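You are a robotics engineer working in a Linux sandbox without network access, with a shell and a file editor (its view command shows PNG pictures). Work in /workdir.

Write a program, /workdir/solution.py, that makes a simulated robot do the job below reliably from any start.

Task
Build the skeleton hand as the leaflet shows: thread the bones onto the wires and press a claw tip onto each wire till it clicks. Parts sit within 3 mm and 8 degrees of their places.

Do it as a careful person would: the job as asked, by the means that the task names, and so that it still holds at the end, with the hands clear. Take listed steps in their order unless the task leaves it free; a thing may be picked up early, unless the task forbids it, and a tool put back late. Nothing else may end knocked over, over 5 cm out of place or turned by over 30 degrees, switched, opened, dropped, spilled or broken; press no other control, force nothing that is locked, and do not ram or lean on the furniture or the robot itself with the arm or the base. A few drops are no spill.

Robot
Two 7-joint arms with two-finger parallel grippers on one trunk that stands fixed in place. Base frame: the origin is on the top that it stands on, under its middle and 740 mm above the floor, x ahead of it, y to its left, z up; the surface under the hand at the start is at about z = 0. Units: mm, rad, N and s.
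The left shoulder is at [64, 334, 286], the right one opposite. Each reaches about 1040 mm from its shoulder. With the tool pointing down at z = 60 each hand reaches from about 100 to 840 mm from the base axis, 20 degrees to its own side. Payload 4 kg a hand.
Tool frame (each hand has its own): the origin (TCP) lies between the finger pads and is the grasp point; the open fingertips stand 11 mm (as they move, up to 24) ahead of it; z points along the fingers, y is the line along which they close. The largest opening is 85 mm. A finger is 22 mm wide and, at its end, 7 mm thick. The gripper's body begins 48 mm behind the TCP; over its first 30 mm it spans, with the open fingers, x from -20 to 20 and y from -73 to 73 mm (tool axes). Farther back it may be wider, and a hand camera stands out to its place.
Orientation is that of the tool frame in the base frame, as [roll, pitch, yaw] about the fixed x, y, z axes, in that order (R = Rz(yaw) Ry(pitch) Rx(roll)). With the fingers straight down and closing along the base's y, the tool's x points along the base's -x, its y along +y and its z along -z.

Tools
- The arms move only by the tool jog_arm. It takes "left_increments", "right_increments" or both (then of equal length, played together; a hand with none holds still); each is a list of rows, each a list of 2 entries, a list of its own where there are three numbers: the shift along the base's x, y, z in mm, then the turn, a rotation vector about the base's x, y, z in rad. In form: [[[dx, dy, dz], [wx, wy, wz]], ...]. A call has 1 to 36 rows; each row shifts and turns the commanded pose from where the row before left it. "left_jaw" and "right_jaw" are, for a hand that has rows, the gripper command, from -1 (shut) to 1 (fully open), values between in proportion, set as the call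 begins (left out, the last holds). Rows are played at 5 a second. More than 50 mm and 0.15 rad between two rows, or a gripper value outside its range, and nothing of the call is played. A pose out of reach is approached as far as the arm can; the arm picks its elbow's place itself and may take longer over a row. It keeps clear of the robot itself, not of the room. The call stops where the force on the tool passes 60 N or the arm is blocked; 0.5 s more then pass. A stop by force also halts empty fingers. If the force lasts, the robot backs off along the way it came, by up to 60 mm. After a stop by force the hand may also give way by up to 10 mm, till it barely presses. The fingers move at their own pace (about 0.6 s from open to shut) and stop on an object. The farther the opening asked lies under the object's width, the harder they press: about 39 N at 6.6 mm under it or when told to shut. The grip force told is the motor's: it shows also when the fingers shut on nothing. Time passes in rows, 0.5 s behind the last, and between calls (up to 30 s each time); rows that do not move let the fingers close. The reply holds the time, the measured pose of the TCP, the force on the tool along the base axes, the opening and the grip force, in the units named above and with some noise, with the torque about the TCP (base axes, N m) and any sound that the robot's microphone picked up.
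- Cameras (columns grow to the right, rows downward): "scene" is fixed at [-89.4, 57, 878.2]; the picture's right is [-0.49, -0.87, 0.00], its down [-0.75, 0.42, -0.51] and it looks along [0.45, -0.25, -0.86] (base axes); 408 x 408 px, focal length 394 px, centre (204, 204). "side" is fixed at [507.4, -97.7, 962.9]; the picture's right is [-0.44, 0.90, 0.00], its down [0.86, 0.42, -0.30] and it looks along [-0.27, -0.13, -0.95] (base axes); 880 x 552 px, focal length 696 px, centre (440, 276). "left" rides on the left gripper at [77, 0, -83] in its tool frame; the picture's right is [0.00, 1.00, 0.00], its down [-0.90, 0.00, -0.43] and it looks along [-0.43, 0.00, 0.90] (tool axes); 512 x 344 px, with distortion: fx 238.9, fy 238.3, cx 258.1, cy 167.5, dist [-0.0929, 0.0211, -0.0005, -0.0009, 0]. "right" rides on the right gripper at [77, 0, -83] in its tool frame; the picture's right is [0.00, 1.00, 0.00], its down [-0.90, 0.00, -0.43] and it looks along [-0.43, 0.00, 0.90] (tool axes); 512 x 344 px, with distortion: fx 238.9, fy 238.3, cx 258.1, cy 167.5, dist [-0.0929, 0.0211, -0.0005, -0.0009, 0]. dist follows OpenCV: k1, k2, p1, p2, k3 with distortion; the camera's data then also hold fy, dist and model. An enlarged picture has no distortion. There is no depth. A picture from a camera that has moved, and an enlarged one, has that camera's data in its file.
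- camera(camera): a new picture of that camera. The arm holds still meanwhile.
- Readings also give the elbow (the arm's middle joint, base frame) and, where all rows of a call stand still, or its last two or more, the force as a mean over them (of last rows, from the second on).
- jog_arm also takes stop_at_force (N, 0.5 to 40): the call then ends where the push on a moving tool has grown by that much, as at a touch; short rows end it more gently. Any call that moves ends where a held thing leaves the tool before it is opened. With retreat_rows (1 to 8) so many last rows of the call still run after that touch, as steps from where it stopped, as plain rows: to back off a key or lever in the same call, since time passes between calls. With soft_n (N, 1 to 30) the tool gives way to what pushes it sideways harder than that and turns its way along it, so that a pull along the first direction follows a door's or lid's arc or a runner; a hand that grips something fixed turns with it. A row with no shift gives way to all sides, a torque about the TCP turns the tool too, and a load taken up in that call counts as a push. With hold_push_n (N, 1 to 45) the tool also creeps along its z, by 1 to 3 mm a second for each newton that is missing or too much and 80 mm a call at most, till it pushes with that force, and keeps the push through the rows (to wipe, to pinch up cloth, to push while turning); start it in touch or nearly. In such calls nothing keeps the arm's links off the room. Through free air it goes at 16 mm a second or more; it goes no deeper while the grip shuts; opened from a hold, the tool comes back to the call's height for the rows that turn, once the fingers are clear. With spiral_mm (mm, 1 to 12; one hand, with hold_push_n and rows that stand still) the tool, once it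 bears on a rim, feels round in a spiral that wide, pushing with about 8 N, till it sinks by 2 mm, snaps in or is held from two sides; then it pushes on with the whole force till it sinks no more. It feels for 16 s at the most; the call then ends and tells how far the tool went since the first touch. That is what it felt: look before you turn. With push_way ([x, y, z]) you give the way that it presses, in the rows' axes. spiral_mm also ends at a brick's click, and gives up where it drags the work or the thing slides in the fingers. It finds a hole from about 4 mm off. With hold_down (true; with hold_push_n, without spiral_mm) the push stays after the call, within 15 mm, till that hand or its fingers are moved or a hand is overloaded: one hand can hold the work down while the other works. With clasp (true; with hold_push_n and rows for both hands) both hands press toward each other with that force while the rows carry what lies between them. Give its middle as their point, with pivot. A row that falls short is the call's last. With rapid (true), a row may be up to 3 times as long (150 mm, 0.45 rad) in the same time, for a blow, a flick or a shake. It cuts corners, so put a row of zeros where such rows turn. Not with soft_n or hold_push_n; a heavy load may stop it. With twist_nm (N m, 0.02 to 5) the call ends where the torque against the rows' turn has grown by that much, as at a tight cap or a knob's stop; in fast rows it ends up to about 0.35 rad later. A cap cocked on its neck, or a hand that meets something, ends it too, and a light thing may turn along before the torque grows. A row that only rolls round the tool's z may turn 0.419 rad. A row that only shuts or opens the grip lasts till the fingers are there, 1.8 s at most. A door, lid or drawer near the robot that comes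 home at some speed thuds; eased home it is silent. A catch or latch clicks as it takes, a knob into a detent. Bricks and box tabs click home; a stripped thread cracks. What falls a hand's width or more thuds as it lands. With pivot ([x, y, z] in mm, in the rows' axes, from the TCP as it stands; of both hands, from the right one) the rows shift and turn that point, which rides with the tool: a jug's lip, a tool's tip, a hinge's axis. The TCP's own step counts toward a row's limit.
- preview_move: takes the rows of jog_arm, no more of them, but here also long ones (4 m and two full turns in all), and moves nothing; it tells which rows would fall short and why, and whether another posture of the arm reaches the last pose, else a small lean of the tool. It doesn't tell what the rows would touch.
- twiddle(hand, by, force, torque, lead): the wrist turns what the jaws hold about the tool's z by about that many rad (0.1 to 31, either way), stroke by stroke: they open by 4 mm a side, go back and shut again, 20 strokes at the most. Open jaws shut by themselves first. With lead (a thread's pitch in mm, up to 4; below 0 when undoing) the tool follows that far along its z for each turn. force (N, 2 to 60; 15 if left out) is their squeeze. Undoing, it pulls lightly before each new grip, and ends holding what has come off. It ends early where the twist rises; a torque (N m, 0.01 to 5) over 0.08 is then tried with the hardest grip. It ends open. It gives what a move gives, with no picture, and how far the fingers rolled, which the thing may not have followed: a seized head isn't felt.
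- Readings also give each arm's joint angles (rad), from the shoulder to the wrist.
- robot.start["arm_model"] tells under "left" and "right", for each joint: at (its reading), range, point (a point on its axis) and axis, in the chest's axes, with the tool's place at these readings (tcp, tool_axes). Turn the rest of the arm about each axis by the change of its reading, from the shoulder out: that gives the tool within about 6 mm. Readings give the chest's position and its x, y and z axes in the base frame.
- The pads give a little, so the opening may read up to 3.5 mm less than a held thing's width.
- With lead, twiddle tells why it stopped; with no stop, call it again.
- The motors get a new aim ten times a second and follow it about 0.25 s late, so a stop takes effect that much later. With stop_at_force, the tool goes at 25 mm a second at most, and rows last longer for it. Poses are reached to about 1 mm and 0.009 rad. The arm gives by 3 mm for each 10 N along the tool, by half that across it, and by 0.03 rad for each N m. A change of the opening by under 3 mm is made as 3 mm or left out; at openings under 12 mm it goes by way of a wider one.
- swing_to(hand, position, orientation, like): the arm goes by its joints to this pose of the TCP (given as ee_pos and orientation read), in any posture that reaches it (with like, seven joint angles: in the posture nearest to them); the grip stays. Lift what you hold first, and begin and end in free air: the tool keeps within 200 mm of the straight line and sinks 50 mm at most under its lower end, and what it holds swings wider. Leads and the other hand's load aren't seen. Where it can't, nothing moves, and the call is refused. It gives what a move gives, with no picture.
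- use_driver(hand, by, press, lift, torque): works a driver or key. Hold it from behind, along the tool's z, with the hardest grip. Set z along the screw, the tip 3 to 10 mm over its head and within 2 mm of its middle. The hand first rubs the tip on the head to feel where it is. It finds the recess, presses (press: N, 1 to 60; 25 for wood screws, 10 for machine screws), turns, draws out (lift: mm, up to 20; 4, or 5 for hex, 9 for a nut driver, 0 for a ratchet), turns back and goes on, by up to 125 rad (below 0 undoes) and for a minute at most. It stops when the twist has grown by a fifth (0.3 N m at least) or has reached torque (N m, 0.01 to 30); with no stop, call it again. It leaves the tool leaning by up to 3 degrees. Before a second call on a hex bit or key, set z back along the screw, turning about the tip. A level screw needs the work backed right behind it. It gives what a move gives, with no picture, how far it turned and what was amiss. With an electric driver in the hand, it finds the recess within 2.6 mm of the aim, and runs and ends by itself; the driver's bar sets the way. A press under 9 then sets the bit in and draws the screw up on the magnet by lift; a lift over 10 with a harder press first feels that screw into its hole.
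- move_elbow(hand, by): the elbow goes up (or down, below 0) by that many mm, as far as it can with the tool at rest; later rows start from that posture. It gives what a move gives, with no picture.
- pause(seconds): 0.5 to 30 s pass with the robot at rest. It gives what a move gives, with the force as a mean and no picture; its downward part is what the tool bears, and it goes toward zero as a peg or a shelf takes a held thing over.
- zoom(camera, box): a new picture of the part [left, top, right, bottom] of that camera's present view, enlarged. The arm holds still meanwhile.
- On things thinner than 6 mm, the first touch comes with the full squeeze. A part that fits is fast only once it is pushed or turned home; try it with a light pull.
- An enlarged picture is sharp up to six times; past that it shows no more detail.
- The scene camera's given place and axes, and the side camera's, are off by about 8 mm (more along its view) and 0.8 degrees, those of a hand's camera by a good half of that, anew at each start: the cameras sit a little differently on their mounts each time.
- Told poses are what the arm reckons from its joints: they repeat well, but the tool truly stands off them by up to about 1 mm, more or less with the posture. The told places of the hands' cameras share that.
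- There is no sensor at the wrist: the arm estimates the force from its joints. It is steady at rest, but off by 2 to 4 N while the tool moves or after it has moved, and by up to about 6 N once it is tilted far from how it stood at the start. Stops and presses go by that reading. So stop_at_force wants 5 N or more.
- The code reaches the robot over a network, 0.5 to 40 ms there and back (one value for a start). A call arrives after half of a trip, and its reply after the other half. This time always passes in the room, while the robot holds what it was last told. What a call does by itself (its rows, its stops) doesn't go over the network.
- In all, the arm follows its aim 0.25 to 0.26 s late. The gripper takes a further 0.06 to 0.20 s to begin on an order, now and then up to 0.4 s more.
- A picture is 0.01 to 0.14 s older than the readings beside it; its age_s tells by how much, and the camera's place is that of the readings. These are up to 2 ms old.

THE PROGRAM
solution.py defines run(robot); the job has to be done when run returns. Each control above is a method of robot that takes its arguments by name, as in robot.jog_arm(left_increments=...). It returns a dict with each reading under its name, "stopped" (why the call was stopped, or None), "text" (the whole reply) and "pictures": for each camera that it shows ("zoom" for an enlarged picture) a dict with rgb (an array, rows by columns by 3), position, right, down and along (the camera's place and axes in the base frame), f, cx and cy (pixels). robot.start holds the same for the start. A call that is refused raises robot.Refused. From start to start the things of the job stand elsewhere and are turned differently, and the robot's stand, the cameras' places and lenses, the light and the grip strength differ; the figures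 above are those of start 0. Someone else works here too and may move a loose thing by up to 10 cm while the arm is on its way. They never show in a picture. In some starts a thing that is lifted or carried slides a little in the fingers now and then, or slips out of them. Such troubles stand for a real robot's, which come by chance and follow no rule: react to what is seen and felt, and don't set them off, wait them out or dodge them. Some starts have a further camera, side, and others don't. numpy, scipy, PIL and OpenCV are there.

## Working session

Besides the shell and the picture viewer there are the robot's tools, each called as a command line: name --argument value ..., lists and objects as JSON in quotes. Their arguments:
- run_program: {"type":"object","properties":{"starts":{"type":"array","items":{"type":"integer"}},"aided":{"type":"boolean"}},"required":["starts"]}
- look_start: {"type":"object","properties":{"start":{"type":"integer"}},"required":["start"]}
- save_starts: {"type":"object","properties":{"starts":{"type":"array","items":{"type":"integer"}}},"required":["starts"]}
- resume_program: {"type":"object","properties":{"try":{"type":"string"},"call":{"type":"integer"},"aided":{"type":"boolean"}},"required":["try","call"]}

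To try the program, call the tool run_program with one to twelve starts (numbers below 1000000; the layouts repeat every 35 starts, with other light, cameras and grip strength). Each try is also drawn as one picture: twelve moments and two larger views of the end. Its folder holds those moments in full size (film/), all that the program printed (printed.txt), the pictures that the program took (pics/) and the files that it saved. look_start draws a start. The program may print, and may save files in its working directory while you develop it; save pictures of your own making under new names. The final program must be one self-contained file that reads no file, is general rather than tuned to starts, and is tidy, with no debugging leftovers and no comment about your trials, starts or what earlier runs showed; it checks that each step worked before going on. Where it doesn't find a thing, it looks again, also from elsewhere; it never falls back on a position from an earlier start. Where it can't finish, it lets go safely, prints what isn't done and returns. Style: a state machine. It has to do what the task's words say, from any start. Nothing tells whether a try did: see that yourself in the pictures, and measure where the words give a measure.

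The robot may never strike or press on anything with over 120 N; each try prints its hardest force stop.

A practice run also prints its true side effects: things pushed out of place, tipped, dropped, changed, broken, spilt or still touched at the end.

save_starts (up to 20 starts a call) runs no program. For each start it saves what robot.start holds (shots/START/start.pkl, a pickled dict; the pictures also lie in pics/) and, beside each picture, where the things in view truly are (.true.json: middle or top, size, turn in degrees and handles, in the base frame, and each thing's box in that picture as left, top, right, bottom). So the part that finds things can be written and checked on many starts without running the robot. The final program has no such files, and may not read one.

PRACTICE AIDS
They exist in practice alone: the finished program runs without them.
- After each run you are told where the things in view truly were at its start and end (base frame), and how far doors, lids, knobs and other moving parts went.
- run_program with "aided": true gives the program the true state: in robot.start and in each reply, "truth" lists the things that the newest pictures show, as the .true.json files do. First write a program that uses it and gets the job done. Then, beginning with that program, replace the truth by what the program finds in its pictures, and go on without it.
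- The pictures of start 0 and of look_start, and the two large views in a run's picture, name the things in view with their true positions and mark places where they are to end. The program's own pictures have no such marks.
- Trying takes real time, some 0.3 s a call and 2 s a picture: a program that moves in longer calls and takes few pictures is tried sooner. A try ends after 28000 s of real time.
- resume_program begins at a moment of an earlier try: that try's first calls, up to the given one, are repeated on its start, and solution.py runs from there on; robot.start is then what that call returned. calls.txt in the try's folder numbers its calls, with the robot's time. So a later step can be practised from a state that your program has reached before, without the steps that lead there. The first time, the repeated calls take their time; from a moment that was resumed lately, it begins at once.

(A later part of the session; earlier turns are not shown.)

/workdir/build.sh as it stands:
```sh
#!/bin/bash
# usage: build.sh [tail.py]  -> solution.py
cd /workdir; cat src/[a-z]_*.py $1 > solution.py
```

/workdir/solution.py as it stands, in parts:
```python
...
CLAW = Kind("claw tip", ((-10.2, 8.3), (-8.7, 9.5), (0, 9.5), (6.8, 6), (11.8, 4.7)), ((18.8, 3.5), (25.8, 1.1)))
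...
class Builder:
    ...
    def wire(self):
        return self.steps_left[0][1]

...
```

```bash
cd /workdir; show() { awk -v w="'claw tip', $2" '/PUSH_ON/{p=index($0,w)} /CHOOSE/{p=0} p' runs/050_start$1/log.txt | grep -v "fills\|refit_palm" | sed 's/stopped in row/row/; s/(\(right\|left\) hand): the force on the tool changed[^[]*/T /; s/; the comma[^[]*//; s/  */ /g; s/\[ /[/g' | cut -c1-130; }; show 74 3; show 76 2; show 77 3; for s in 71 72 73 74 75 76 77 78 80 81 82; do echo -n "$s:$(grep -c "snap\|click" runs/050_start$s/log.txt)/$(grep -c "PRESS" runs/050_start$s/log.txt) "; done; echo; grep -h "board_follows" runs/050_start*/log.txt
```

```text
[769] t=987 PUSH_ON right ('claw tip', 3)
 move 770 [222.8, -62.0, 194.5] F [-0.7, -0.8, 0.5] w 18.8 depth 2.5 row 9 T 
 move 771 [221.9, -63.2, 188.2] F [-0.7, 0.8, -9.0] w 18.8 depth 8.8 row 10 T ['heard: snap']
 move 772 [221.9, -63.4, 188.1] F [0.0, 0.9, -1.2] w 32.8 corner 163.7 
 move 773 [221.3, -62.6, 237.5] F [-0.3, -0.2, -2.2] w 32.8 corner 213.2 
[773] t=994 CHECK right ('claw tip', 3)
 fit check [775, 777] d [-0.07 0.14 1.45] r [0.67 -0.04 0.01] like [0.81, 0.78]
[790] t=958 PUSH_ON right ('claw tip', 2)
 move 791 [360.2, -112.0, 198.0] F [0.4, 2.0, -2.2] w 18.8 depth 3.8 row 11 T 
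 move 792 [360.1, -112.4, 193.1] F [0.8, 3.7, -8.0] w 18.8 depth 8.7 row 10 T ['heard: snap']
 move 793 [360.3, -112.3, 193.1] F [-0.1, 2.9, -1.3] w 33.2 corner 168.7 
 move 794 [359.8, -112.5, 241.2] F [0.1, 0.1, 0.0] w 33.2 corner 216.8 
[794] t=965 CHECK right ('claw tip', 2)
 fit check [796, 798] d [0.41 0.03 1.12] r [0.31 -1.1 0. ] like [0.78, 0.79]
[863] t=1070 PUSH_ON right ('claw tip', 3)
 move 864 [295.8, -229.2, 192.2] F [-0.9, -0.6, -2.8] w 18.7 depth 5.2 row 10 T 
 move 865 [295.6, -229.5, 188.2] F [-3.4, -1.0, -6.5] w 18.7 depth 9.2 row 8 T ['heard: snap']
 move 866 [295.9, -229.9, 187.9] F [-3.5, 0.4, 0.8] w 33.1 corner 163.5 
 move 867 [295.4, -228.8, 236.6] F [-2.4, -1.2, -2.1] w 33.1 corner 212.3 
[867] t=1078 CHECK right ('claw tip', 3)
 fit check [869, 871] d [0.06 0.07 0.32] r [-0.31 -0.36 -0. ] like [0.71, 0.81]
71:5/3 72:5/2 73:5/3 74:5/2 75:5/1 76:5/3 77:5/4 78:5/4 80:5/1 81:5/1 82:5/3 
     board_follows False n 6744 follow/stay votes 3 455
     board_follows False n 5153 follow/stay votes 0 345
     board_follows False n 5772 follow/stay votes 0 125
     board_follows False n 6290 follow/stay votes 9 808
     board_follows False n 7906 follow/stay votes 0 581
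     board_follows False n 6511 follow/stay votes 0 615
```

```bash
cd /workdir && cat > /tmp/e.py <<'EOF'
from dev.ed import ed
ed('h', '''        if is_on and (kind is not CLAW or np.count_nonzero(signs_of_home) > 1):''',
        '''        if is_on and (kind is not CLAW or self.presses and np.count_nonzero(signs_of_home) > 1):''',
        '''"""Looks from the side whether the part is on its wire."""''',
        '''"""Looks from the side whether the part is on its wire; a claw tip also has to be pressed home."""''')
EOF
./py /tmp/e.py && ./build.sh && ./py dev/lint.py && cp solution.py dev/final_candidate_2.py && tail -5 solution.py
```

```text
lines 2093 long [] trailing []
unused ['__add__']
undefined set()
words []
            print("The hand is built.")


def run(robot):
    Builder(robot).run()
```

run_program --starts '[83,85,88,90,91,92,93,95,96,99,100]'

```text
start 83: the program ran to its end; ended at 1254 s after 940 calls; force stops 0; side effects: none; picture: runs/051_start83/film.png
truly, at the start (base frame, mm): bony palm middle [284.0, -77.0, 87.0], turned -95.0 degrees; long finger bone middle [381.0, -162.0, 21.0], turned -145.0 degrees; long finger bone middle [505.0, -346.0, 21.0], turned -71.0 degrees; long finger bone middle [356.0, -219.0, 21.0], turned -40.0 degrees; long finger bone middle [186.0, -297.0, 21.0], turned 167.0 degrees; long finger bone middle [291.0, -387.0, 21.0], turned 29.0 degrees; short finger bone middle [500.0, 161.0, 14.0], turned 38.0 degrees; short finger bone middle [210.0, -365.0, 14.0], turned -80.0 degrees; short finger bone middle [387.0, 176.0, 14.0], turned 162.0 degrees; short finger bone middle [192.0, -152.0, 14.0], turned 109.0 degrees; claw tip middle [324.0, 186.0, 7.0], turned -23.0 degrees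; claw tip middle [186.0, -85.0, 7.0], turned -56.0 degrees; claw tip middle [429.0, -83.0, 7.0], turned -47.0 degrees; claw tip middle [411.0, -407.0, 7.0], turned -5.0 degrees; claw tip middle [468.0, -279.0, 7.0], turned 134.0 degrees; drying board middle [347.0, -295.0, 10.0], turned -90.0 degrees
truly, at the end (base frame, mm): bony palm middle [283.0, -75.0, 87.0], turned -95.0 degrees; long finger bone middle [289.0, -5.0, 79.0], turned -132.0 degrees; long finger bone middle [283.0, -75.0, 115.0], turned -27.0 degrees; long finger bone middle [278.0, -142.0, 98.0], turned -41.0 degrees; long finger bone middle [285.0, -42.0, 109.0], turned 106.0 degrees; long finger bone middle [280.0, -110.0, 110.0], turned 18.0 degrees; short finger bone middle [283.0, -76.0, 150.0], turned 32.0 degrees; short finger bone middle [280.0, -109.0, 145.0], turned -10.0 degrees; short finger bone middle [286.0, -42.0, 144.0], turned 153.0 degrees; short finger bone middle [277.0, -142.0, 133.0], turned 164.0 degrees; claw tip middle [280.0, -110.0, 176.0], turned 159.0 degrees; claw tip middle [286.0, -42.0, 175.0], turned -7.0 degrees; claw tip middle [289.0, -4.0, 118.0], turned -132.0 degrees; claw tip middle [278.0, -143.0, 164.0], turned -49.0 degrees; claw tip middle [283.0, -76.0, 181.0], turned -161.0 degrees
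set_down: stopped in row 10 (left hand): the held thing left the tool; the commanded pose is now the measured one
The hand is built.

start 85: the program ran to its end; ended at 1344 s after 1040 calls; force stops 0; side effects: none; picture: runs/051_start85/film.png
truly, at the start (base frame, mm): bony palm middle [293.0, -62.0, 87.0], turned -166.0 degrees; long finger bone middle [497.0, 11.0, 21.0], turned 49.0 degrees; long finger bone middle [328.0, -177.0, 10.0], turned -175.0 degrees; long finger bone middle [459.0, 81.0, 21.0], turned 162.0 degrees; long finger bone middle [458.0, -310.0, 21.0], turned 149.0 degrees; long finger bone middle [277.0, -245.0, 21.0], turned -69.0 degrees; short finger bone middle [490.0, 216.0, 14.0], turned -114.0 degrees; short finger bone middle [472.0, -155.0, 14.0], turned -26.0 degrees; short finger bone middle [248.0, 235.0, 14.0], turned -14.0 degrees; short finger bone middle [520.0, -344.0, 14.0], turned -12.0 degrees; claw tip middle [372.0, 226.0, 7.0], turned -80.0 degrees; claw tip middle [384.0, -284.0, 19.0], turned -48.0 degrees; claw tip middle [411.0, 226.0, 7.0], turned 19.0 degrees; claw tip middle [256.0, 62.0, 7.0], turned -4.0 degrees; claw tip middle [347.0, -364.0, 7.0], turned -112.0 degrees; drying board middle [397.0, 150.0, 10.0], turned -90.0 degrees
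truly, at the end (base frame, mm): bony palm middle [293.0, -61.0, 87.0], turned -166.0 degrees; long finger bone middle [227.0, -77.0, 98.0], turned -141.0 degrees; long finger bone middle [292.0, -61.0, 115.0], turned 126.0 degrees; long finger bone middle [325.0, -53.0, 109.0], turned 79.0 degrees; long finger bone middle [259.0, -69.0, 110.0], turned -98.0 degrees; long finger bone middle [362.0, -44.0, 79.0], turned -51.0 degrees; short finger bone middle [292.0, -62.0, 150.0], turned -114.0 degrees; short finger bone middle [227.0, -77.0, 133.0], turned 37.0 degrees; short finger bone middle [325.0, -54.0, 144.0], turned -11.0 degrees; short finger bone middle [259.0, -70.0, 145.0], turned 92.0 degrees; claw tip middle [259.0, -70.0, 176.0], turned 122.0 degrees; claw tip middle [325.0, -54.0, 175.0], turned -70.0 degrees; claw tip middle [292.0, -62.0, 181.0], turned -169.0 degrees; claw tip middle [362.0, -44.0, 119.0], turned 67.0 degrees; claw tip middle [227.0, -77.0, 164.0], turned -54.0 degrees
set_down: stopped in row 6 (left hand): the held thing left the tool; the commanded pose is now the measured one
The hand is built.

start 88: the program ran to its end; ended at 1198 s after 986 calls; force stops 0; side effects: none; picture: runs/051_start88/film.png
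truly, at the start (base frame, mm): bony palm middle [275.0, -158.0, 87.0], turned 170.0 degrees; long finger bone middle [273.0, -33.0, 21.0], turned -150.0 degrees; long finger bone middle [318.0, -330.0, 33.0], turned 12.0 degrees; long finger bone middle [508.0, 166.0, 21.0], turned 81.0 degrees; long finger bone middle [499.0, -274.0, 21.0], turned 4.0 degrees; long finger bone middle [350.0, -436.0, 21.0], turned -25.0 degrees; short finger bone middle [329.0, -16.0, 14.0], turned 50.0 degrees; short finger bone middle [516.0, -420.0, 14.0], turned -49.0 degrees; short finger bone middle [437.0, 134.0, 14.0], turned 170.0 degrees; short finger bone middle [470.0, -51.0, 14.0], turned 57.0 degrees; claw tip middle [394.0, 116.0, 7.0], turned 65.0 degrees; claw tip middle [409.0, -207.0, 7.0], turned -172.0 degrees; claw tip middle [251.0, 133.0, 7.0], turned -141.0 degrees; claw tip middle [340.0, -272.0, 7.0], turned -117.0 degrees; claw tip middle [432.0, -450.0, 7.0], turned -38.0 degrees; pin cap middle [444.0, 156.0, 7.0], turned -75.0 degrees
truly, at the end (base frame, mm): bony palm middle [275.0, -157.0, 87.0], turned 169.0 degrees; long finger bone middle [344.0, -170.0, 79.0], turned 168.0 degrees; long finger bone middle [208.0, -144.0, 98.0], turned -21.0 degrees; long finger bone middle [274.0, -157.0, 115.0], turned 148.0 degrees; long finger bone middle [307.0, -163.0, 109.0], turned -163.0 degrees; long finger bone middle [240.0, -151.0, 110.0], turned 101.0 degrees; short finger bone middle [208.0, -144.0, 133.0], turned 130.0 degrees; short finger bone middle [274.0, -157.0, 150.0], turned 19.0 degrees; short finger bone middle [240.0, -151.0, 145.0], turned 101.0 degrees; short finger bone middle [307.0, -163.0, 144.0], turned 77.0 degrees;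 claw tip middle [274.0, -157.0, 181.0], turned 108.0 degrees; claw tip middle [208.0, -145.0, 164.0], turned 62.0 degrees; claw tip middle [345.0, -170.0, 118.0], turned -24.0 degrees; claw tip middle [240.0, -151.0, 176.0], turned -83.0 degrees; claw tip middle [307.0, -163.0, 175.0], turned 82.0 degrees
take_up: stopped in row 2 (left hand): the held thing left the tool; the commanded pose is now the measured one
take_up: stopped in row 2 (right hand): the held thing left the tool; the commanded pose is now the measured one
The hand is built.

start 90: the program ran to its end; ended at 1246 s after 919 calls; force stops 0; side effects: none; picture: runs/051_start90/film.png
truly, at the start (base frame, mm): bony palm middle [290.0, -66.0, 87.0], turned -84.0 degrees; long finger bone middle [319.0, 182.0, 21.0], turned 77.0 degrees; long finger bone middle [192.0, -326.0, 21.0], turned 36.0 degrees; long finger bone middle [437.0, 132.0, 33.0], turned 5.0 degrees; long finger bone middle [301.0, -232.0, 21.0], turned 74.0 degrees; long finger bone middle [402.0, -171.0, 21.0], turned -5.0 degrees; short finger bone middle [455.0, 201.0, 14.0], turned -67.0 degrees; short finger bone middle [190.0, -14.0, 14.0], turned 54.0 degrees; short finger bone middle [230.0, 142.0, 14.0], turned -173.0 degrees; short finger bone middle [345.0, -417.0, 14.0], turned -141.0 degrees; claw tip middle [404.0, 24.0, 7.0], turned 31.0 degrees; claw tip middle [351.0, -370.0, 7.0], turned -106.0 degrees; claw tip middle [391.0, -80.0, 7.0], turned -4.0 degrees; claw tip middle [241.0, -222.0, 7.0], turned 45.0 degrees; claw tip middle [489.0, -363.0, 7.0], turned 123.0 degrees; leaflet middle [568.0, -104.0, 133.0], turned -89.0 degrees
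truly, at the end (base frame, mm): bony palm middle [290.0, -66.0, 87.0], turned -84.0 degrees; long finger bone middle [293.0, -101.0, 110.0], turned 53.0 degrees; long finger bone middle [289.0, -67.0, 115.0], turned -7.0 degrees; long finger bone middle [287.0, -34.0, 109.0], turned -100.0 degrees; long finger bone middle [296.0, -133.0, 98.0], turned 74.0 degrees; long finger bone middle [283.0, 4.0, 79.0], turned 26.0 degrees; short finger bone middle [293.0, -101.0, 145.0], turned -62.0 degrees; short finger bone middle [297.0, -134.0, 133.0], turned 38.0 degrees; short finger bone middle [286.0, -34.0, 144.0], turned 118.0 degrees; short finger bone middle [290.0, -67.0, 150.0], turned -16.0 degrees; claw tip middle [296.0, -134.0, 164.0], turned -57.0 degrees; claw tip middle [289.0, -67.0, 181.0], turned 11.0 degrees; claw tip middle [283.0, 5.0, 118.0], turned -71.0 degrees; claw tip middle [293.0, -101.0, 176.0], turned -112.0 degrees; claw tip middle [286.0, -33.0, 175.0], turned -165.0 degrees
The hand is built.

start 91: the program ran to its end; ended at 1558 s after 1088 calls; force stops 0; side effects: none; picture: runs/051_start91/film.png
truly, at the start (base frame, mm): bony palm middle [257.0, -21.0, 87.0], turned -90.0 degrees; long finger bone middle [350.0, -14.0, 21.0], turned -103.0 degrees; long finger bone middle [167.0, -134.0, 21.0], turned -74.0 degrees; long finger bone middle [116.0, 183.0, 21.0], turned 99.0 degrees; long finger bone middle [405.0, -65.0, 21.0], turned 27.0 degrees; long finger bone middle [357.0, -302.0, 21.0], turned -57.0 degrees; short finger bone middle [232.0, 229.0, 10.0], turned 173.0 degrees; short finger bone middle [127.0, -176.0, 14.0], turned 125.0 degrees; short finger bone middle [158.0, -54.0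, 14.0], turned 31.0 degrees; short finger bone middle [156.0, -318.0, 14.0], turned 18.0 degrees; claw tip middle [343.0, -115.0, 7.0], turned -127.0 degrees; claw tip middle [134.0, -143.0, 7.0], turned -84.0 degrees; claw tip middle [434.0, 222.0, 7.0], turned -117.0 degrees; claw tip middle [348.0, -169.0, 7.0], turned -67.0 degrees; claw tip middle [157.0, -216.0, 7.0], turned -159.0 degrees; leaflet middle [532.0, -46.0, 133.0], turned -90.0 degrees
truly, at the end (base frame, mm): bony palm middle [257.0, -21.0, 87.0], turned -90.0 degrees; long finger bone middle [256.0, 50.0, 79.0], turned -87.0 degrees; long finger bone middle [256.0, -89.0, 98.0], turned -19.0 degrees; long finger bone middle [256.0, -56.0, 110.0], turned 22.0 degrees; long finger bone middle [256.0, 12.0, 109.0], turned 104.0 degrees; long finger bone middle [256.0, -22.0, 115.0], turned 22.0 degrees; short finger bone middle [256.0, -22.0, 150.0], turned -135.0 degrees; short finger bone middle [256.0, 12.0, 144.0], turned -23.0 degrees; short finger bone middle [256.0, -89.0, 133.0], turned 60.0 degrees; short finger bone middle [256.0, -56.0, 145.0], turned -64.0 degrees; claw tip middle [256.0, 12.0, 175.0], turned 137.0 degrees; claw tip middle [256.0, -23.0, 181.0], turned -66.0 degrees; claw tip middle [256.0, 50.0, 118.0], turned -90.0 degrees; claw tip middle [257.0, -89.0, 164.0], turned -56.0 degrees; claw tip middle [256.0, -56.0, 176.0], turned 155.0 degrees
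take_up: stopped in row 2 (left hand): the held thing left the tool; the commanded pose is now the measured one
set_down: stopped in row 6 (right hand): the held thing left the tool; the commanded pose is now the measured one
set_down: stopped in row 9 (right hand): the held thing left the tool; the commanded pose is now the measured one
set_down: stopped in row 11 (left hand): the held thing left the tool; the commanded pose is now the measured one
set_down: stopped in row 11 (left hand): the held thing left the tool; the commanded pose is now the measured one
The hand is built.

start 92: the program ran to its end; ended at 1432 s after 1087 calls; force stops 1, the hardest at 60 N; side effects: none; picture: runs/051_start92/film.png
truly, at the start (base frame, mm): bony palm middle [230.0, -127.0, 87.0], turned -107.0 degrees; long finger bone middle [373.0, 227.0, 10.0], turned -90.0 degrees; long finger bone middle [436.0, -34.0, 21.0], turned 125.0 degrees; long finger bone middle [411.0, -102.0, 21.0], turned 5.0 degrees; long finger bone middle [456.0, -403.0, 21.0], turned 154.0 degrees; long finger bone middle [401.0, -348.0, 33.0], turned 27.0 degrees; short finger bone middle [178.0, 93.0, 14.0], turned 56.0 degrees; short finger bone middle [338.0, -233.0, 14.0], turned 165.0 degrees; short finger bone middle [396.0, 206.0, 14.0], turned 14.0 degrees; short finger bone middle [365.0, -57.0, 14.0], turned 67.0 degrees; claw tip middle [446.0, 38.0, 7.0], turned -83.0 degrees; claw tip middle [220.0, -411.0, 7.0], turned -108.0 degrees; claw tip middle [231.0, 26.0, 7.0], turned -154.0 degrees; claw tip middle [334.0, -328.0, 19.0], turned 141.0 degrees; claw tip middle [401.0, -214.0, 7.0], turned 15.0 degrees; leaflet middle [581.0, -100.0, 133.0],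 turned -90.0 degrees
truly, at the end (base frame, mm): bony palm middle [230.0, -127.0, 87.0], turned -107.0 degrees; long finger bone middle [229.0, -129.0, 115.0], turned 158.0 degrees; long finger bone middle [210.0, -192.0, 98.0], turned 78.0 degrees; long finger bone middle [251.0, -60.0, 79.0], turned 7.0 degrees; long finger bone middle [219.0, -161.0, 110.0], turned -101.0 degrees; long finger bone middle [239.0, -97.0, 109.0], turned 113.0 degrees; short finger bone middle [219.0, -161.0, 145.0], turned 40.0 degrees; short finger bone middle [210.0, -192.0, 133.0], turned 162.0 degrees; short finger bone middle [229.0, -129.0, 150.0], turned 71.0 degrees; short finger bone middle [239.0, -96.0, 144.0], turned 63.0 degrees; claw tip middle [229.0, -129.0, 181.0], turned 174.0 degrees; claw tip middle [239.0, -96.0, 175.0], turned 132.0 degrees; claw tip middle [251.0, -60.0, 118.0], turned -26.0 degrees; claw tip middle [219.0, -161.0, 176.0], turned 133.0 degrees; claw tip middle [209.0, -192.0, 164.0], turned 55.0 degrees
set_down: stopped in row 5 (left hand): the held thing left the tool; the commanded pose is now the measured one
set_down: stopped in row 4 (left hand): the held thing left the tool; the commanded pose is now the measured one
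press: stopped in row 2 (left hand): the force on the tool passed its limit at 60 N (the readings are from after the stop); the commanded pose is now the measured one
set_down: stopped in row 8 (right hand): the held thing left the tool; the commanded pose is now the measured one
The hand is built.

start 93: the program ran to its end; ended at 1302 s after 1013 calls; force stops 0; side effects: none; picture: runs/051_start93/film.png
truly, at the start (base frame, mm): bony palm middle [292.0, -168.0, 87.0], turned 61.0 degrees; long finger bone middle [333.0, -13.0, 21.0], turned -3.0 degrees; long finger bone middle [428.0, -402.0, 21.0], turned -112.0 degrees; long finger bone middle [411.0, -48.0, 21.0], turned 89.0 degrees; long finger bone middle [146.0, -145.0, 21.0], turned 90.0 degrees; long finger bone middle [244.0, -437.0, 21.0], turned -180.0 degrees; short finger bone middle [163.0, 55.0, 14.0], turned 18.0 degrees; short finger bone middle [330.0, -381.0, 26.0], turned -12.0 degrees; short finger bone middle [217.0, 129.0, 14.0], turned -16.0 degrees; short finger bone middle [303.0, -447.0, 14.0], turned 153.0 degrees; claw tip middle [256.0, -29.0, 7.0], turned -22.0 degrees; claw tip middle [168.0, -347.0, 7.0], turned -62.0 degrees; claw tip middle [389.0, 141.0, 7.0], turned 82.0 degrees; claw tip middle [197.0, -325.0, 18.0], turned 163.0 degrees; claw tip middle [165.0, -255.0, 7.0], turned 8.0 degrees; leaflet middle [531.0, -150.0, 133.0], turned -90.0 degrees
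truly, at the end (base frame, mm): bony palm middle [335.0, -174.0, 87.0], turned 60.0 degrees; long finger bone middle [319.0, -202.0, 109.0], turned -36.0 degrees; long finger bone middle [353.0, -143.0, 110.0], turned -53.0 degrees; long finger bone middle [370.0, -115.0, 98.0], turned 125.0 degrees; long finger bone middle [300.0, -234.0, 79.0], turned 127.0 degrees; long finger bone middle [336.0, -172.0, 115.0], turned 63.0 degrees; short finger bone middle [319.0, -202.0, 144.0], turned -93.0 degrees; short finger bone middle [370.0, -115.0, 133.0], turned 63.0 degrees; short finger bone middle [353.0, -143.0, 145.0], turned -59.0 degrees; short finger bone middle [336.0, -173.0, 150.0], turned -144.0 degrees; claw tip middle [299.0, -235.0, 118.0], turned -158.0 degrees; claw tip middle [353.0, -143.0, 176.0], turned -172.0 degrees; claw tip middle [336.0, -173.0, 181.0], turned -101.0 degrees; claw tip middle [318.0, -202.0, 175.0], turned -140.0 degrees; claw tip middle [370.0, -115.0, 164.0], turned -152.0 degrees
The hand is built.

start 95: the program ran to its end; ended at 1044 s after 824 calls; force stops 0; side effects: none; picture: runs/051_start95/film.png
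truly, at the start (base frame, mm): bony palm middle [333.0, -164.0, 87.0], turned -96.0 degrees; long finger bone middle [463.0, 170.0, 21.0], turned 88.0 degrees; long finger bone middle [276.0, -396.0, 21.0], turned -52.0 degrees; long finger bone middle [244.0, 114.0, 21.0], turned 5.0 degrees; long finger bone middle [321.0, -443.0, 21.0], turned 174.0 degrees; long finger bone middle [502.0, -100.0, 21.0], turned -125.0 degrees; short finger bone middle [474.0, -159.0, 14.0], turned 7.0 degrees; short finger bone middle [250.0, -295.0, 14.0], turned -154.0 degrees; short finger bone middle [442.0, -261.0, 14.0], turned -36.0 degrees; short finger bone middle [363.0, -281.0, 10.0], turned -6.0 degrees; claw tip middle [350.0, -22.0, 7.0], turned -120.0 degrees; claw tip middle [237.0, -123.0, 7.0], turned 66.0 degrees; claw tip middle [239.0, -24.0, 7.0], turned 56.0 degrees; claw tip middle [462.0, -456.0, 7.0], turned -89.0 degrees; claw tip middle [541.0, -416.0, 7.0], turned -48.0 degrees; drying board middle [407.0, -354.0, 10.0], turned -93.0 degrees
truly, at the end (base frame, mm): bony palm middle [332.0, -164.0, 87.0], turned -96.0 degrees; long finger bone middle [328.0, -199.0, 110.0], turned 107.0 degrees; long finger bone middle [332.0, -165.0, 115.0], turned 16.0 degrees; long finger bone middle [335.0, -132.0, 109.0], turned 2.0 degrees; long finger bone middle [325.0, -231.0, 98.0], turned -110.0 degrees; long finger bone middle [339.0, -94.0, 79.0], turned 106.0 degrees; short finger bone middle [325.0, -231.0, 133.0], turned 2.0 degrees; short finger bone middle [328.0, -199.0, 145.0], turned -128.0 degrees; short finger bone middle [335.0, -132.0, 144.0], turned 16.0 degrees; short finger bone middle [332.0, -165.0, 150.0], turned 17.0 degrees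; claw tip middle [332.0, -165.0, 181.0], turned -51.0 degrees; claw tip middle [339.0, -94.0, 118.0], turned 153.0 degrees; claw tip middle [325.0, -232.0, 164.0], turned 110.0 degrees; claw tip middle [335.0, -132.0, 175.0], turned -169.0 degrees; claw tip middle [328.0, -199.0, 176.0], turned 109.0 degrees
The hand is built.

start 96: the program ran to its end; ended at 1278 s after 970 calls; force stops 0; side effects: none; picture: runs/051_start96/film.png
truly, at the start (base frame, mm): bony palm middle [211.0, -204.0, 87.0], turned -79.0 degrees; long finger bone middle [329.0, -19.0, 21.0], turned -93.0 degrees; long finger bone middle [259.0, -422.0, 21.0], turned -64.0 degrees; long finger bone middle [254.0, 102.0, 21.0], turned 138.0 degrees; long finger bone middle [390.0, -459.0, 21.0], turned -176.0 degrees; long finger bone middle [466.0, -168.0, 21.0], turned -111.0 degrees; short finger bone middle [561.0, 104.0, 14.0], turned 137.0 degrees; short finger bone middle [404.0, -70.0, 14.0], turned -139.0 degrees; short finger bone middle [460.0, -225.0, 14.0], turned -140.0 degrees; short finger bone middle [396.0, -150.0, 14.0], turned 139.0 degrees; claw tip middle [342.0, 140.0, 7.0], turned -64.0 degrees; claw tip middle [369.0, -443.0, 7.0], turned 127.0 degrees; claw tip middle [513.0, 161.0, 7.0], turned 52.0 degrees; claw tip middle [492.0, -413.0, 7.0], turned 4.0 degrees; claw tip middle [367.0, -281.0, 7.0], turned -126.0 degrees; pin cap middle [483.0, 148.0, 7.0], turned -92.0 degrees
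truly, at the end (base frame, mm): bony palm middle [211.0, -203.0, 87.0], turned -79.0 degrees; long finger bone middle [198.0, -134.0, 79.0], turned -84.0 degrees; long finger bone middle [225.0, -270.0, 98.0], turned 33.0 degrees; long finger bone middle [212.0, -205.0, 115.0], turned 112.0 degrees; long finger bone middle [218.0, -238.0, 110.0], turned 153.0 degrees; long finger bone middle [205.0, -171.0, 109.0], turned -135.0 degrees; short finger bone middle [218.0, -238.0, 145.0], turned -32.0 degrees; short finger bone middle [205.0, -171.0, 144.0], turned -162.0 degrees; short finger bone middle [212.0, -205.0, 150.0], turned -178.0 degrees; short finger bone middle [225.0, -270.0, 133.0], turned 131.0 degrees; claw tip middle [211.0, -204.0, 181.0], turned 32.0 degrees; claw tip middle [224.0, -270.0, 164.0], turned -72.0 degrees; claw tip middle [218.0, -238.0, 176.0], turned 12.0 degrees; claw tip middle [205.0, -171.0, 175.0], turned -56.0 degrees; claw tip middle [198.0, -134.0, 118.0], turned 117.0 degrees
The hand is built.

start 99: the program ran to its end; ended at 1264 s after 1002 calls; force stops 0; side effects: none; picture: runs/051_start99/film.png
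truly, at the start (base frame, mm): bony palm middle [347.0, -145.0, 87.0], turned -90.0 degrees; long finger bone middle [136.0, 125.0, 10.0], turned -56.0 degrees; long finger bone middle [496.0, -110.0, 21.0], turned 142.0 degrees; long finger bone middle [230.0, -130.0, 21.0], turned 77.0 degrees; long finger bone middle [495.0, -31.0, 21.0], turned 20.0 degrees; long finger bone middle [247.0, -370.0, 21.0], turned -54.0 degrees; short finger bone middle [449.0, -28.0, 10.0], turned 5.0 degrees; short finger bone middle [428.0, -184.0, 14.0], turned 23.0 degrees; short finger bone middle [525.0, 126.0, 14.0], turned -60.0 degrees; short finger bone middle [455.0, -279.0, 14.0], turned -80.0 degrees; claw tip middle [236.0, -174.0, 7.0], turned -122.0 degrees; claw tip middle [286.0, -274.0, 7.0], turned 33.0 degrees; claw tip middle [262.0, -225.0, 7.0], turned -118.0 degrees; claw tip middle [410.0, -412.0, 7.0], turned 135.0 degrees; claw tip middle [227.0, -65.0, 7.0], turned -155.0 degrees; leaflet middle [631.0, -150.0, 133.0], turned -90.0 degrees
truly, at the end (base frame, mm): bony palm middle [347.0, -145.0, 87.0], turned -90.0 degrees; long finger bone middle [347.0, -146.0, 115.0], turned 22.0 degrees; long finger bone middle [347.0, -213.0, 98.0], turned -159.0 degrees; long finger bone middle [347.0, -74.0, 79.0], turned 93.0 degrees; long finger bone middle [347.0, -112.0, 109.0], turned -23.0 degrees; long finger bone middle [347.0, -180.0, 110.0], turned -55.0 degrees; short finger bone middle [347.0, -146.0, 150.0], turned 118.0 degrees; short finger bone middle [347.0, -213.0, 133.0], turned -67.0 degrees; short finger bone middle [347.0, -179.0, 145.0], turned -70.0 degrees; short finger bone middle [347.0, -112.0, 144.0], turned -79.0 degrees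; claw tip middle [347.0, -74.0, 118.0], turned 108.0 degrees; claw tip middle [347.0, -146.0, 181.0], turned -139.0 degrees; claw tip middle [346.0, -213.0, 164.0], turned 66.0 degrees; claw tip middle [346.0, -180.0, 176.0], turned 151.0 degrees; claw tip middle [347.0, -112.0, 175.0], turned -71.0 degrees
The hand is built.

start 100: the program ran to its end; ended at 1081 s after 836 calls; force stops 0; side effects: none; picture: runs/051_start100/film.png
truly, at the start (base frame, mm): bony palm middle [211.0, -219.0, 87.0], turned -9.0 degrees; long finger bone middle [398.0, -69.0, 21.0], turned 37.0 degrees; long finger bone middle [482.0, -456.0, 21.0], turned -114.0 degrees; long finger bone middle [429.0, -292.0, 21.0], turned 149.0 degrees; long finger bone middle [402.0, -490.0, 21.0], turned -116.0 degrees; long finger bone middle [248.0, -472.0, 21.0], turned 86.0 degrees; short finger bone middle [354.0, -112.0, 14.0], turned -102.0 degrees; short finger bone middle [191.0, -316.0, 14.0], turned 149.0 degrees; short finger bone middle [462.0, 41.0, 14.0], turned 70.0 degrees; short finger bone middle [399.0, -156.0, 14.0], turned -104.0 degrees; claw tip middle [132.0, 80.0, 7.0], turned -40.0 degrees; claw tip middle [192.0, -418.0, 7.0], turned 143.0 degrees; claw tip middle [223.0, 12.0, 7.0], turned 154.0 degrees; claw tip middle [463.0, -235.0, 7.0], turned -42.0 degrees; claw tip middle [348.0, -313.0, 7.0], turned 91.0 degrees; drying board middle [347.0, -395.0, 10.0], turned -90.0 degrees
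truly, at the end (base frame, mm): bony palm middle [210.0, -219.0, 87.0], turned -10.0 degrees; long finger bone middle [140.0, -207.0, 79.0], turned 23.0 degrees; long finger bone middle [211.0, -220.0, 115.0], turned -177.0 degrees; long finger bone middle [276.0, -231.0, 98.0], turned 168.0 degrees; long finger bone middle [244.0, -225.0, 110.0], turned -26.0 degrees; long finger bone middle [177.0, -214.0, 109.0], turned 164.0 degrees; short finger bone middle [177.0, -213.0, 144.0], turned -131.0 degrees; short finger bone middle [277.0, -230.0, 133.0], turned 12.0 degrees; short finger bone middle [211.0, -219.0, 150.0], turned 59.0 degrees; short finger bone middle [244.0, -225.0, 145.0], turned -99.0 degrees; claw tip middle [244.0, -225.0, 176.0], turned 131.0 degrees; claw tip middle [277.0, -231.0, 164.0], turned 43.0 degrees; claw tip middle [140.0, -207.0, 118.0], turned -23.0 degrees; claw tip middle [177.0, -214.0, 175.0], turned 59.0 degrees; claw tip middle [211.0, -219.0, 181.0], turned 74.0 degrees
The hand is built.
```

```bash
cd /workdir && cmp solution.py dev/final_candidate_2.py && cmp solution.py runs/051_start100/solution.py && echo "same as tested" && ./py dev/lint.py && grep -n "open(\|import " solution.py; cat runs/051_start*/printed.txt | grep -c "left the tool"; grep -l "left the tool" runs/051_start*/printed.txt | wc -l; ls runs/051_start93/film; ./py - <<'EOF'
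import cv2, glob, numpy as np
tiles = []
for s in (83, 85, 88, 90, 91, 92, 93, 95, 96, 99, 100):
    im = cv2.imread(f'/workdir/runs/051_start{s}/film.png')[400:600, 1020:1220]
    im = cv2.convertScaleAbs(cv2.resize(im, (320, 320), interpolation=cv2.INTER_CUBIC), alpha=1.4); cv2.putText(im, str(s), (5, 20), 0, 0.7, (0, 255, 255), 2); tiles.append(im)
tiles.append(0 * tiles[0])
cv2.imwrite('/workdir/v/ends.png', np.vstack([np.hstack(tiles[i:i + 4]) for i in (0, 4, 8)]))
EOF
```

```text
same as tested
lines 2093 long [] trailing []
unused ['__add__']
undefined set()
words []
5:import collections
6:import itertools
8:import cv2
9:import numpy as np
10:from scipy import ndimage
11:from scipy.optimize import least_squares
12:from scipy.spatial.transform import Rotation
12
5
00_0s.png
01_42s.png
02_102s.png
03_149s.png
04_231s.png
05_320s.png
06_443s.png
07_610s.png
08_848s.png
09_991s.png
10_1159s.png
11_1302s.png
```

View /workdir/v/ends.png

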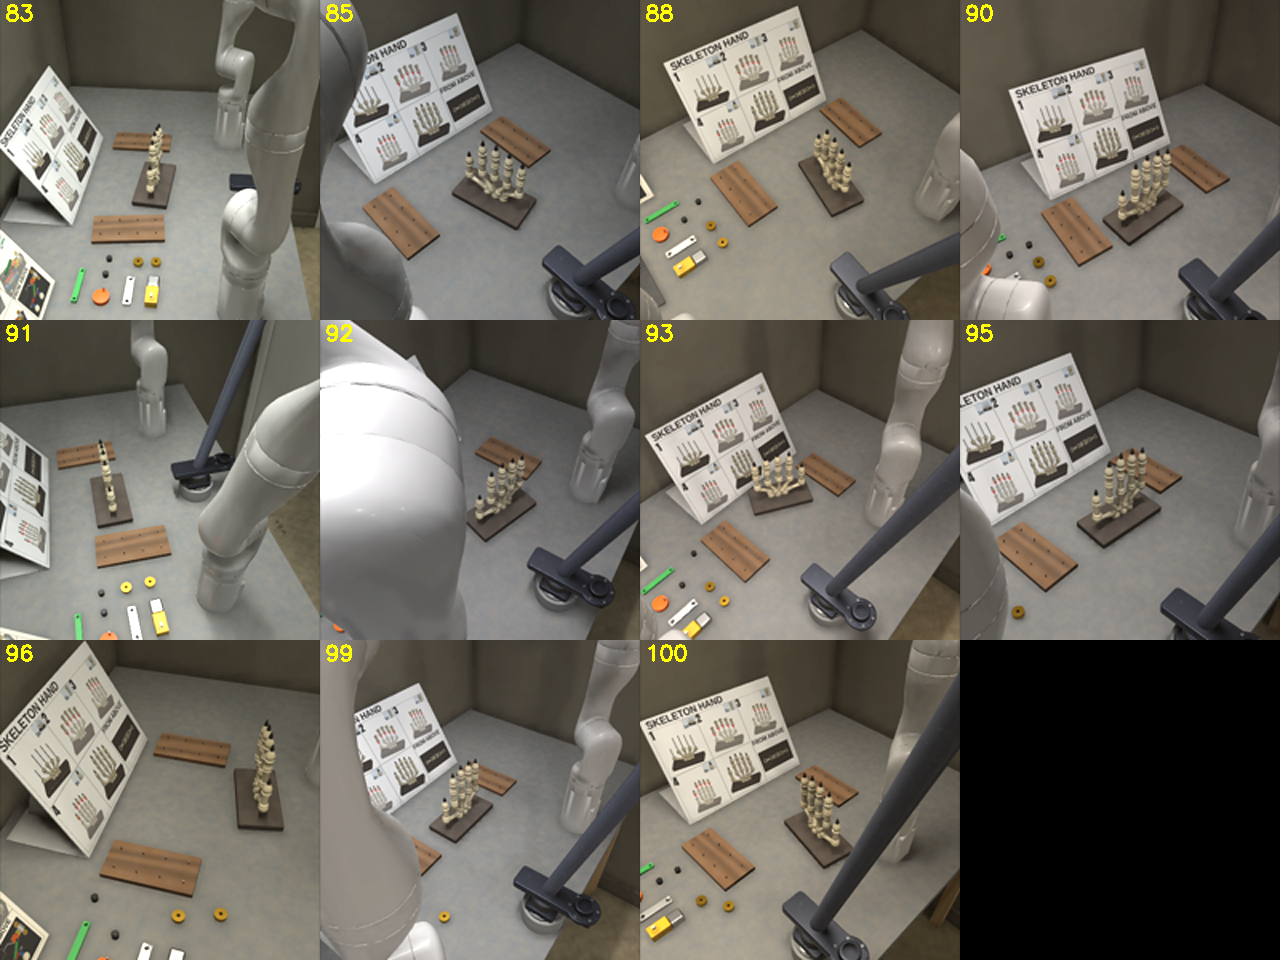

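View /workdir/runs/051_start93/film.png

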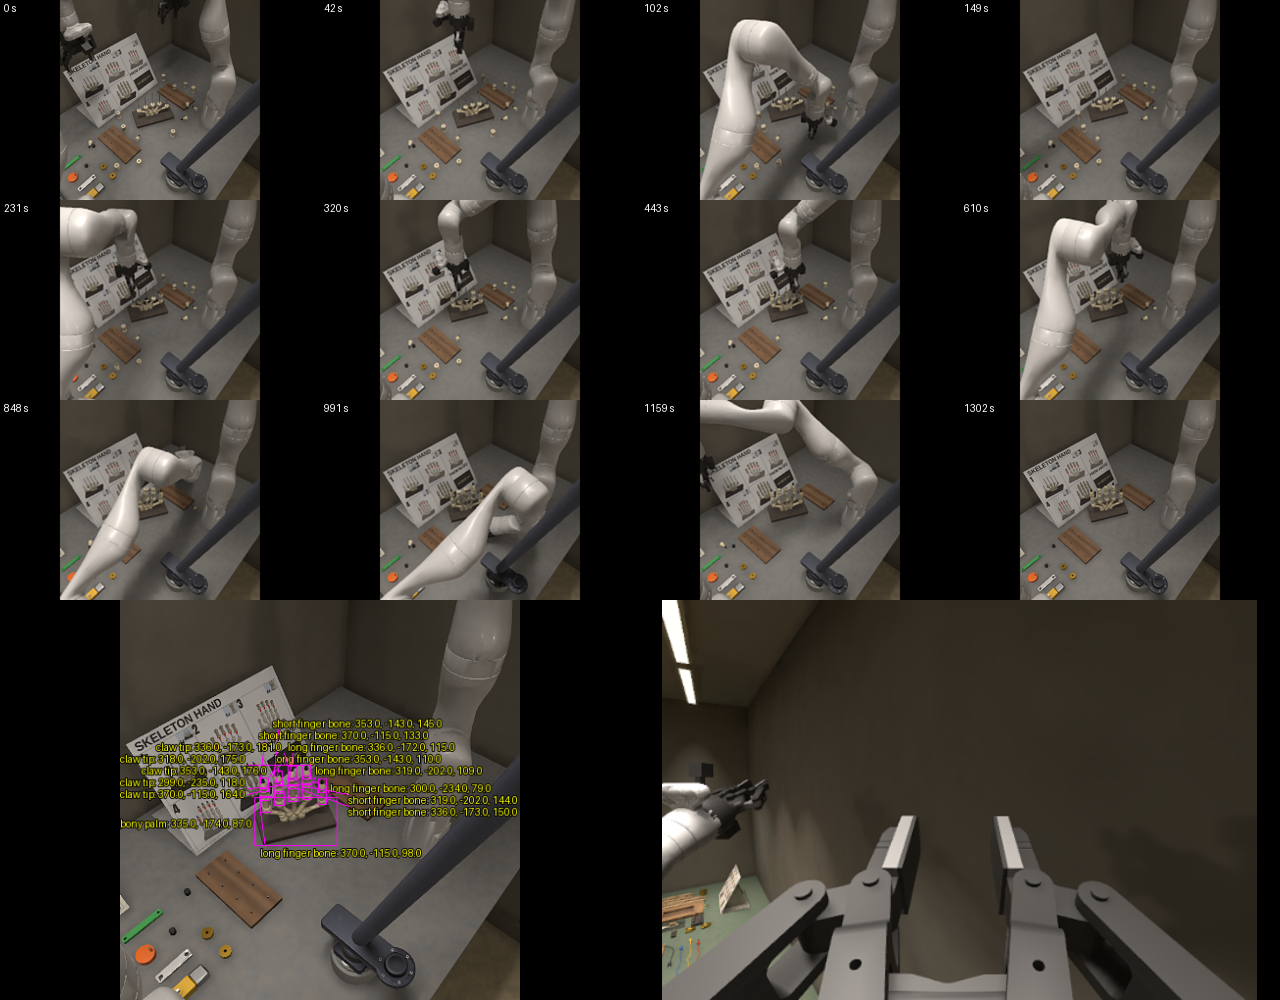

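```bash
cd /workdir && cmp solution.py dev/final_candidate_2.py && echo same && python3 -m py_compile solution.py && echo compiles && wc -l solution.py && grep -nE "open\(|truth|pickle|imwrite|\.save\(" solution.py | head; ls runs | tail -12
```

```text
same
compiles
2093 solution.py
050_start82
051_start100
051_start83
051_start85
051_start88
051_start90
051_start91
051_start92
051_start93
051_start95
051_start96
051_start99
```

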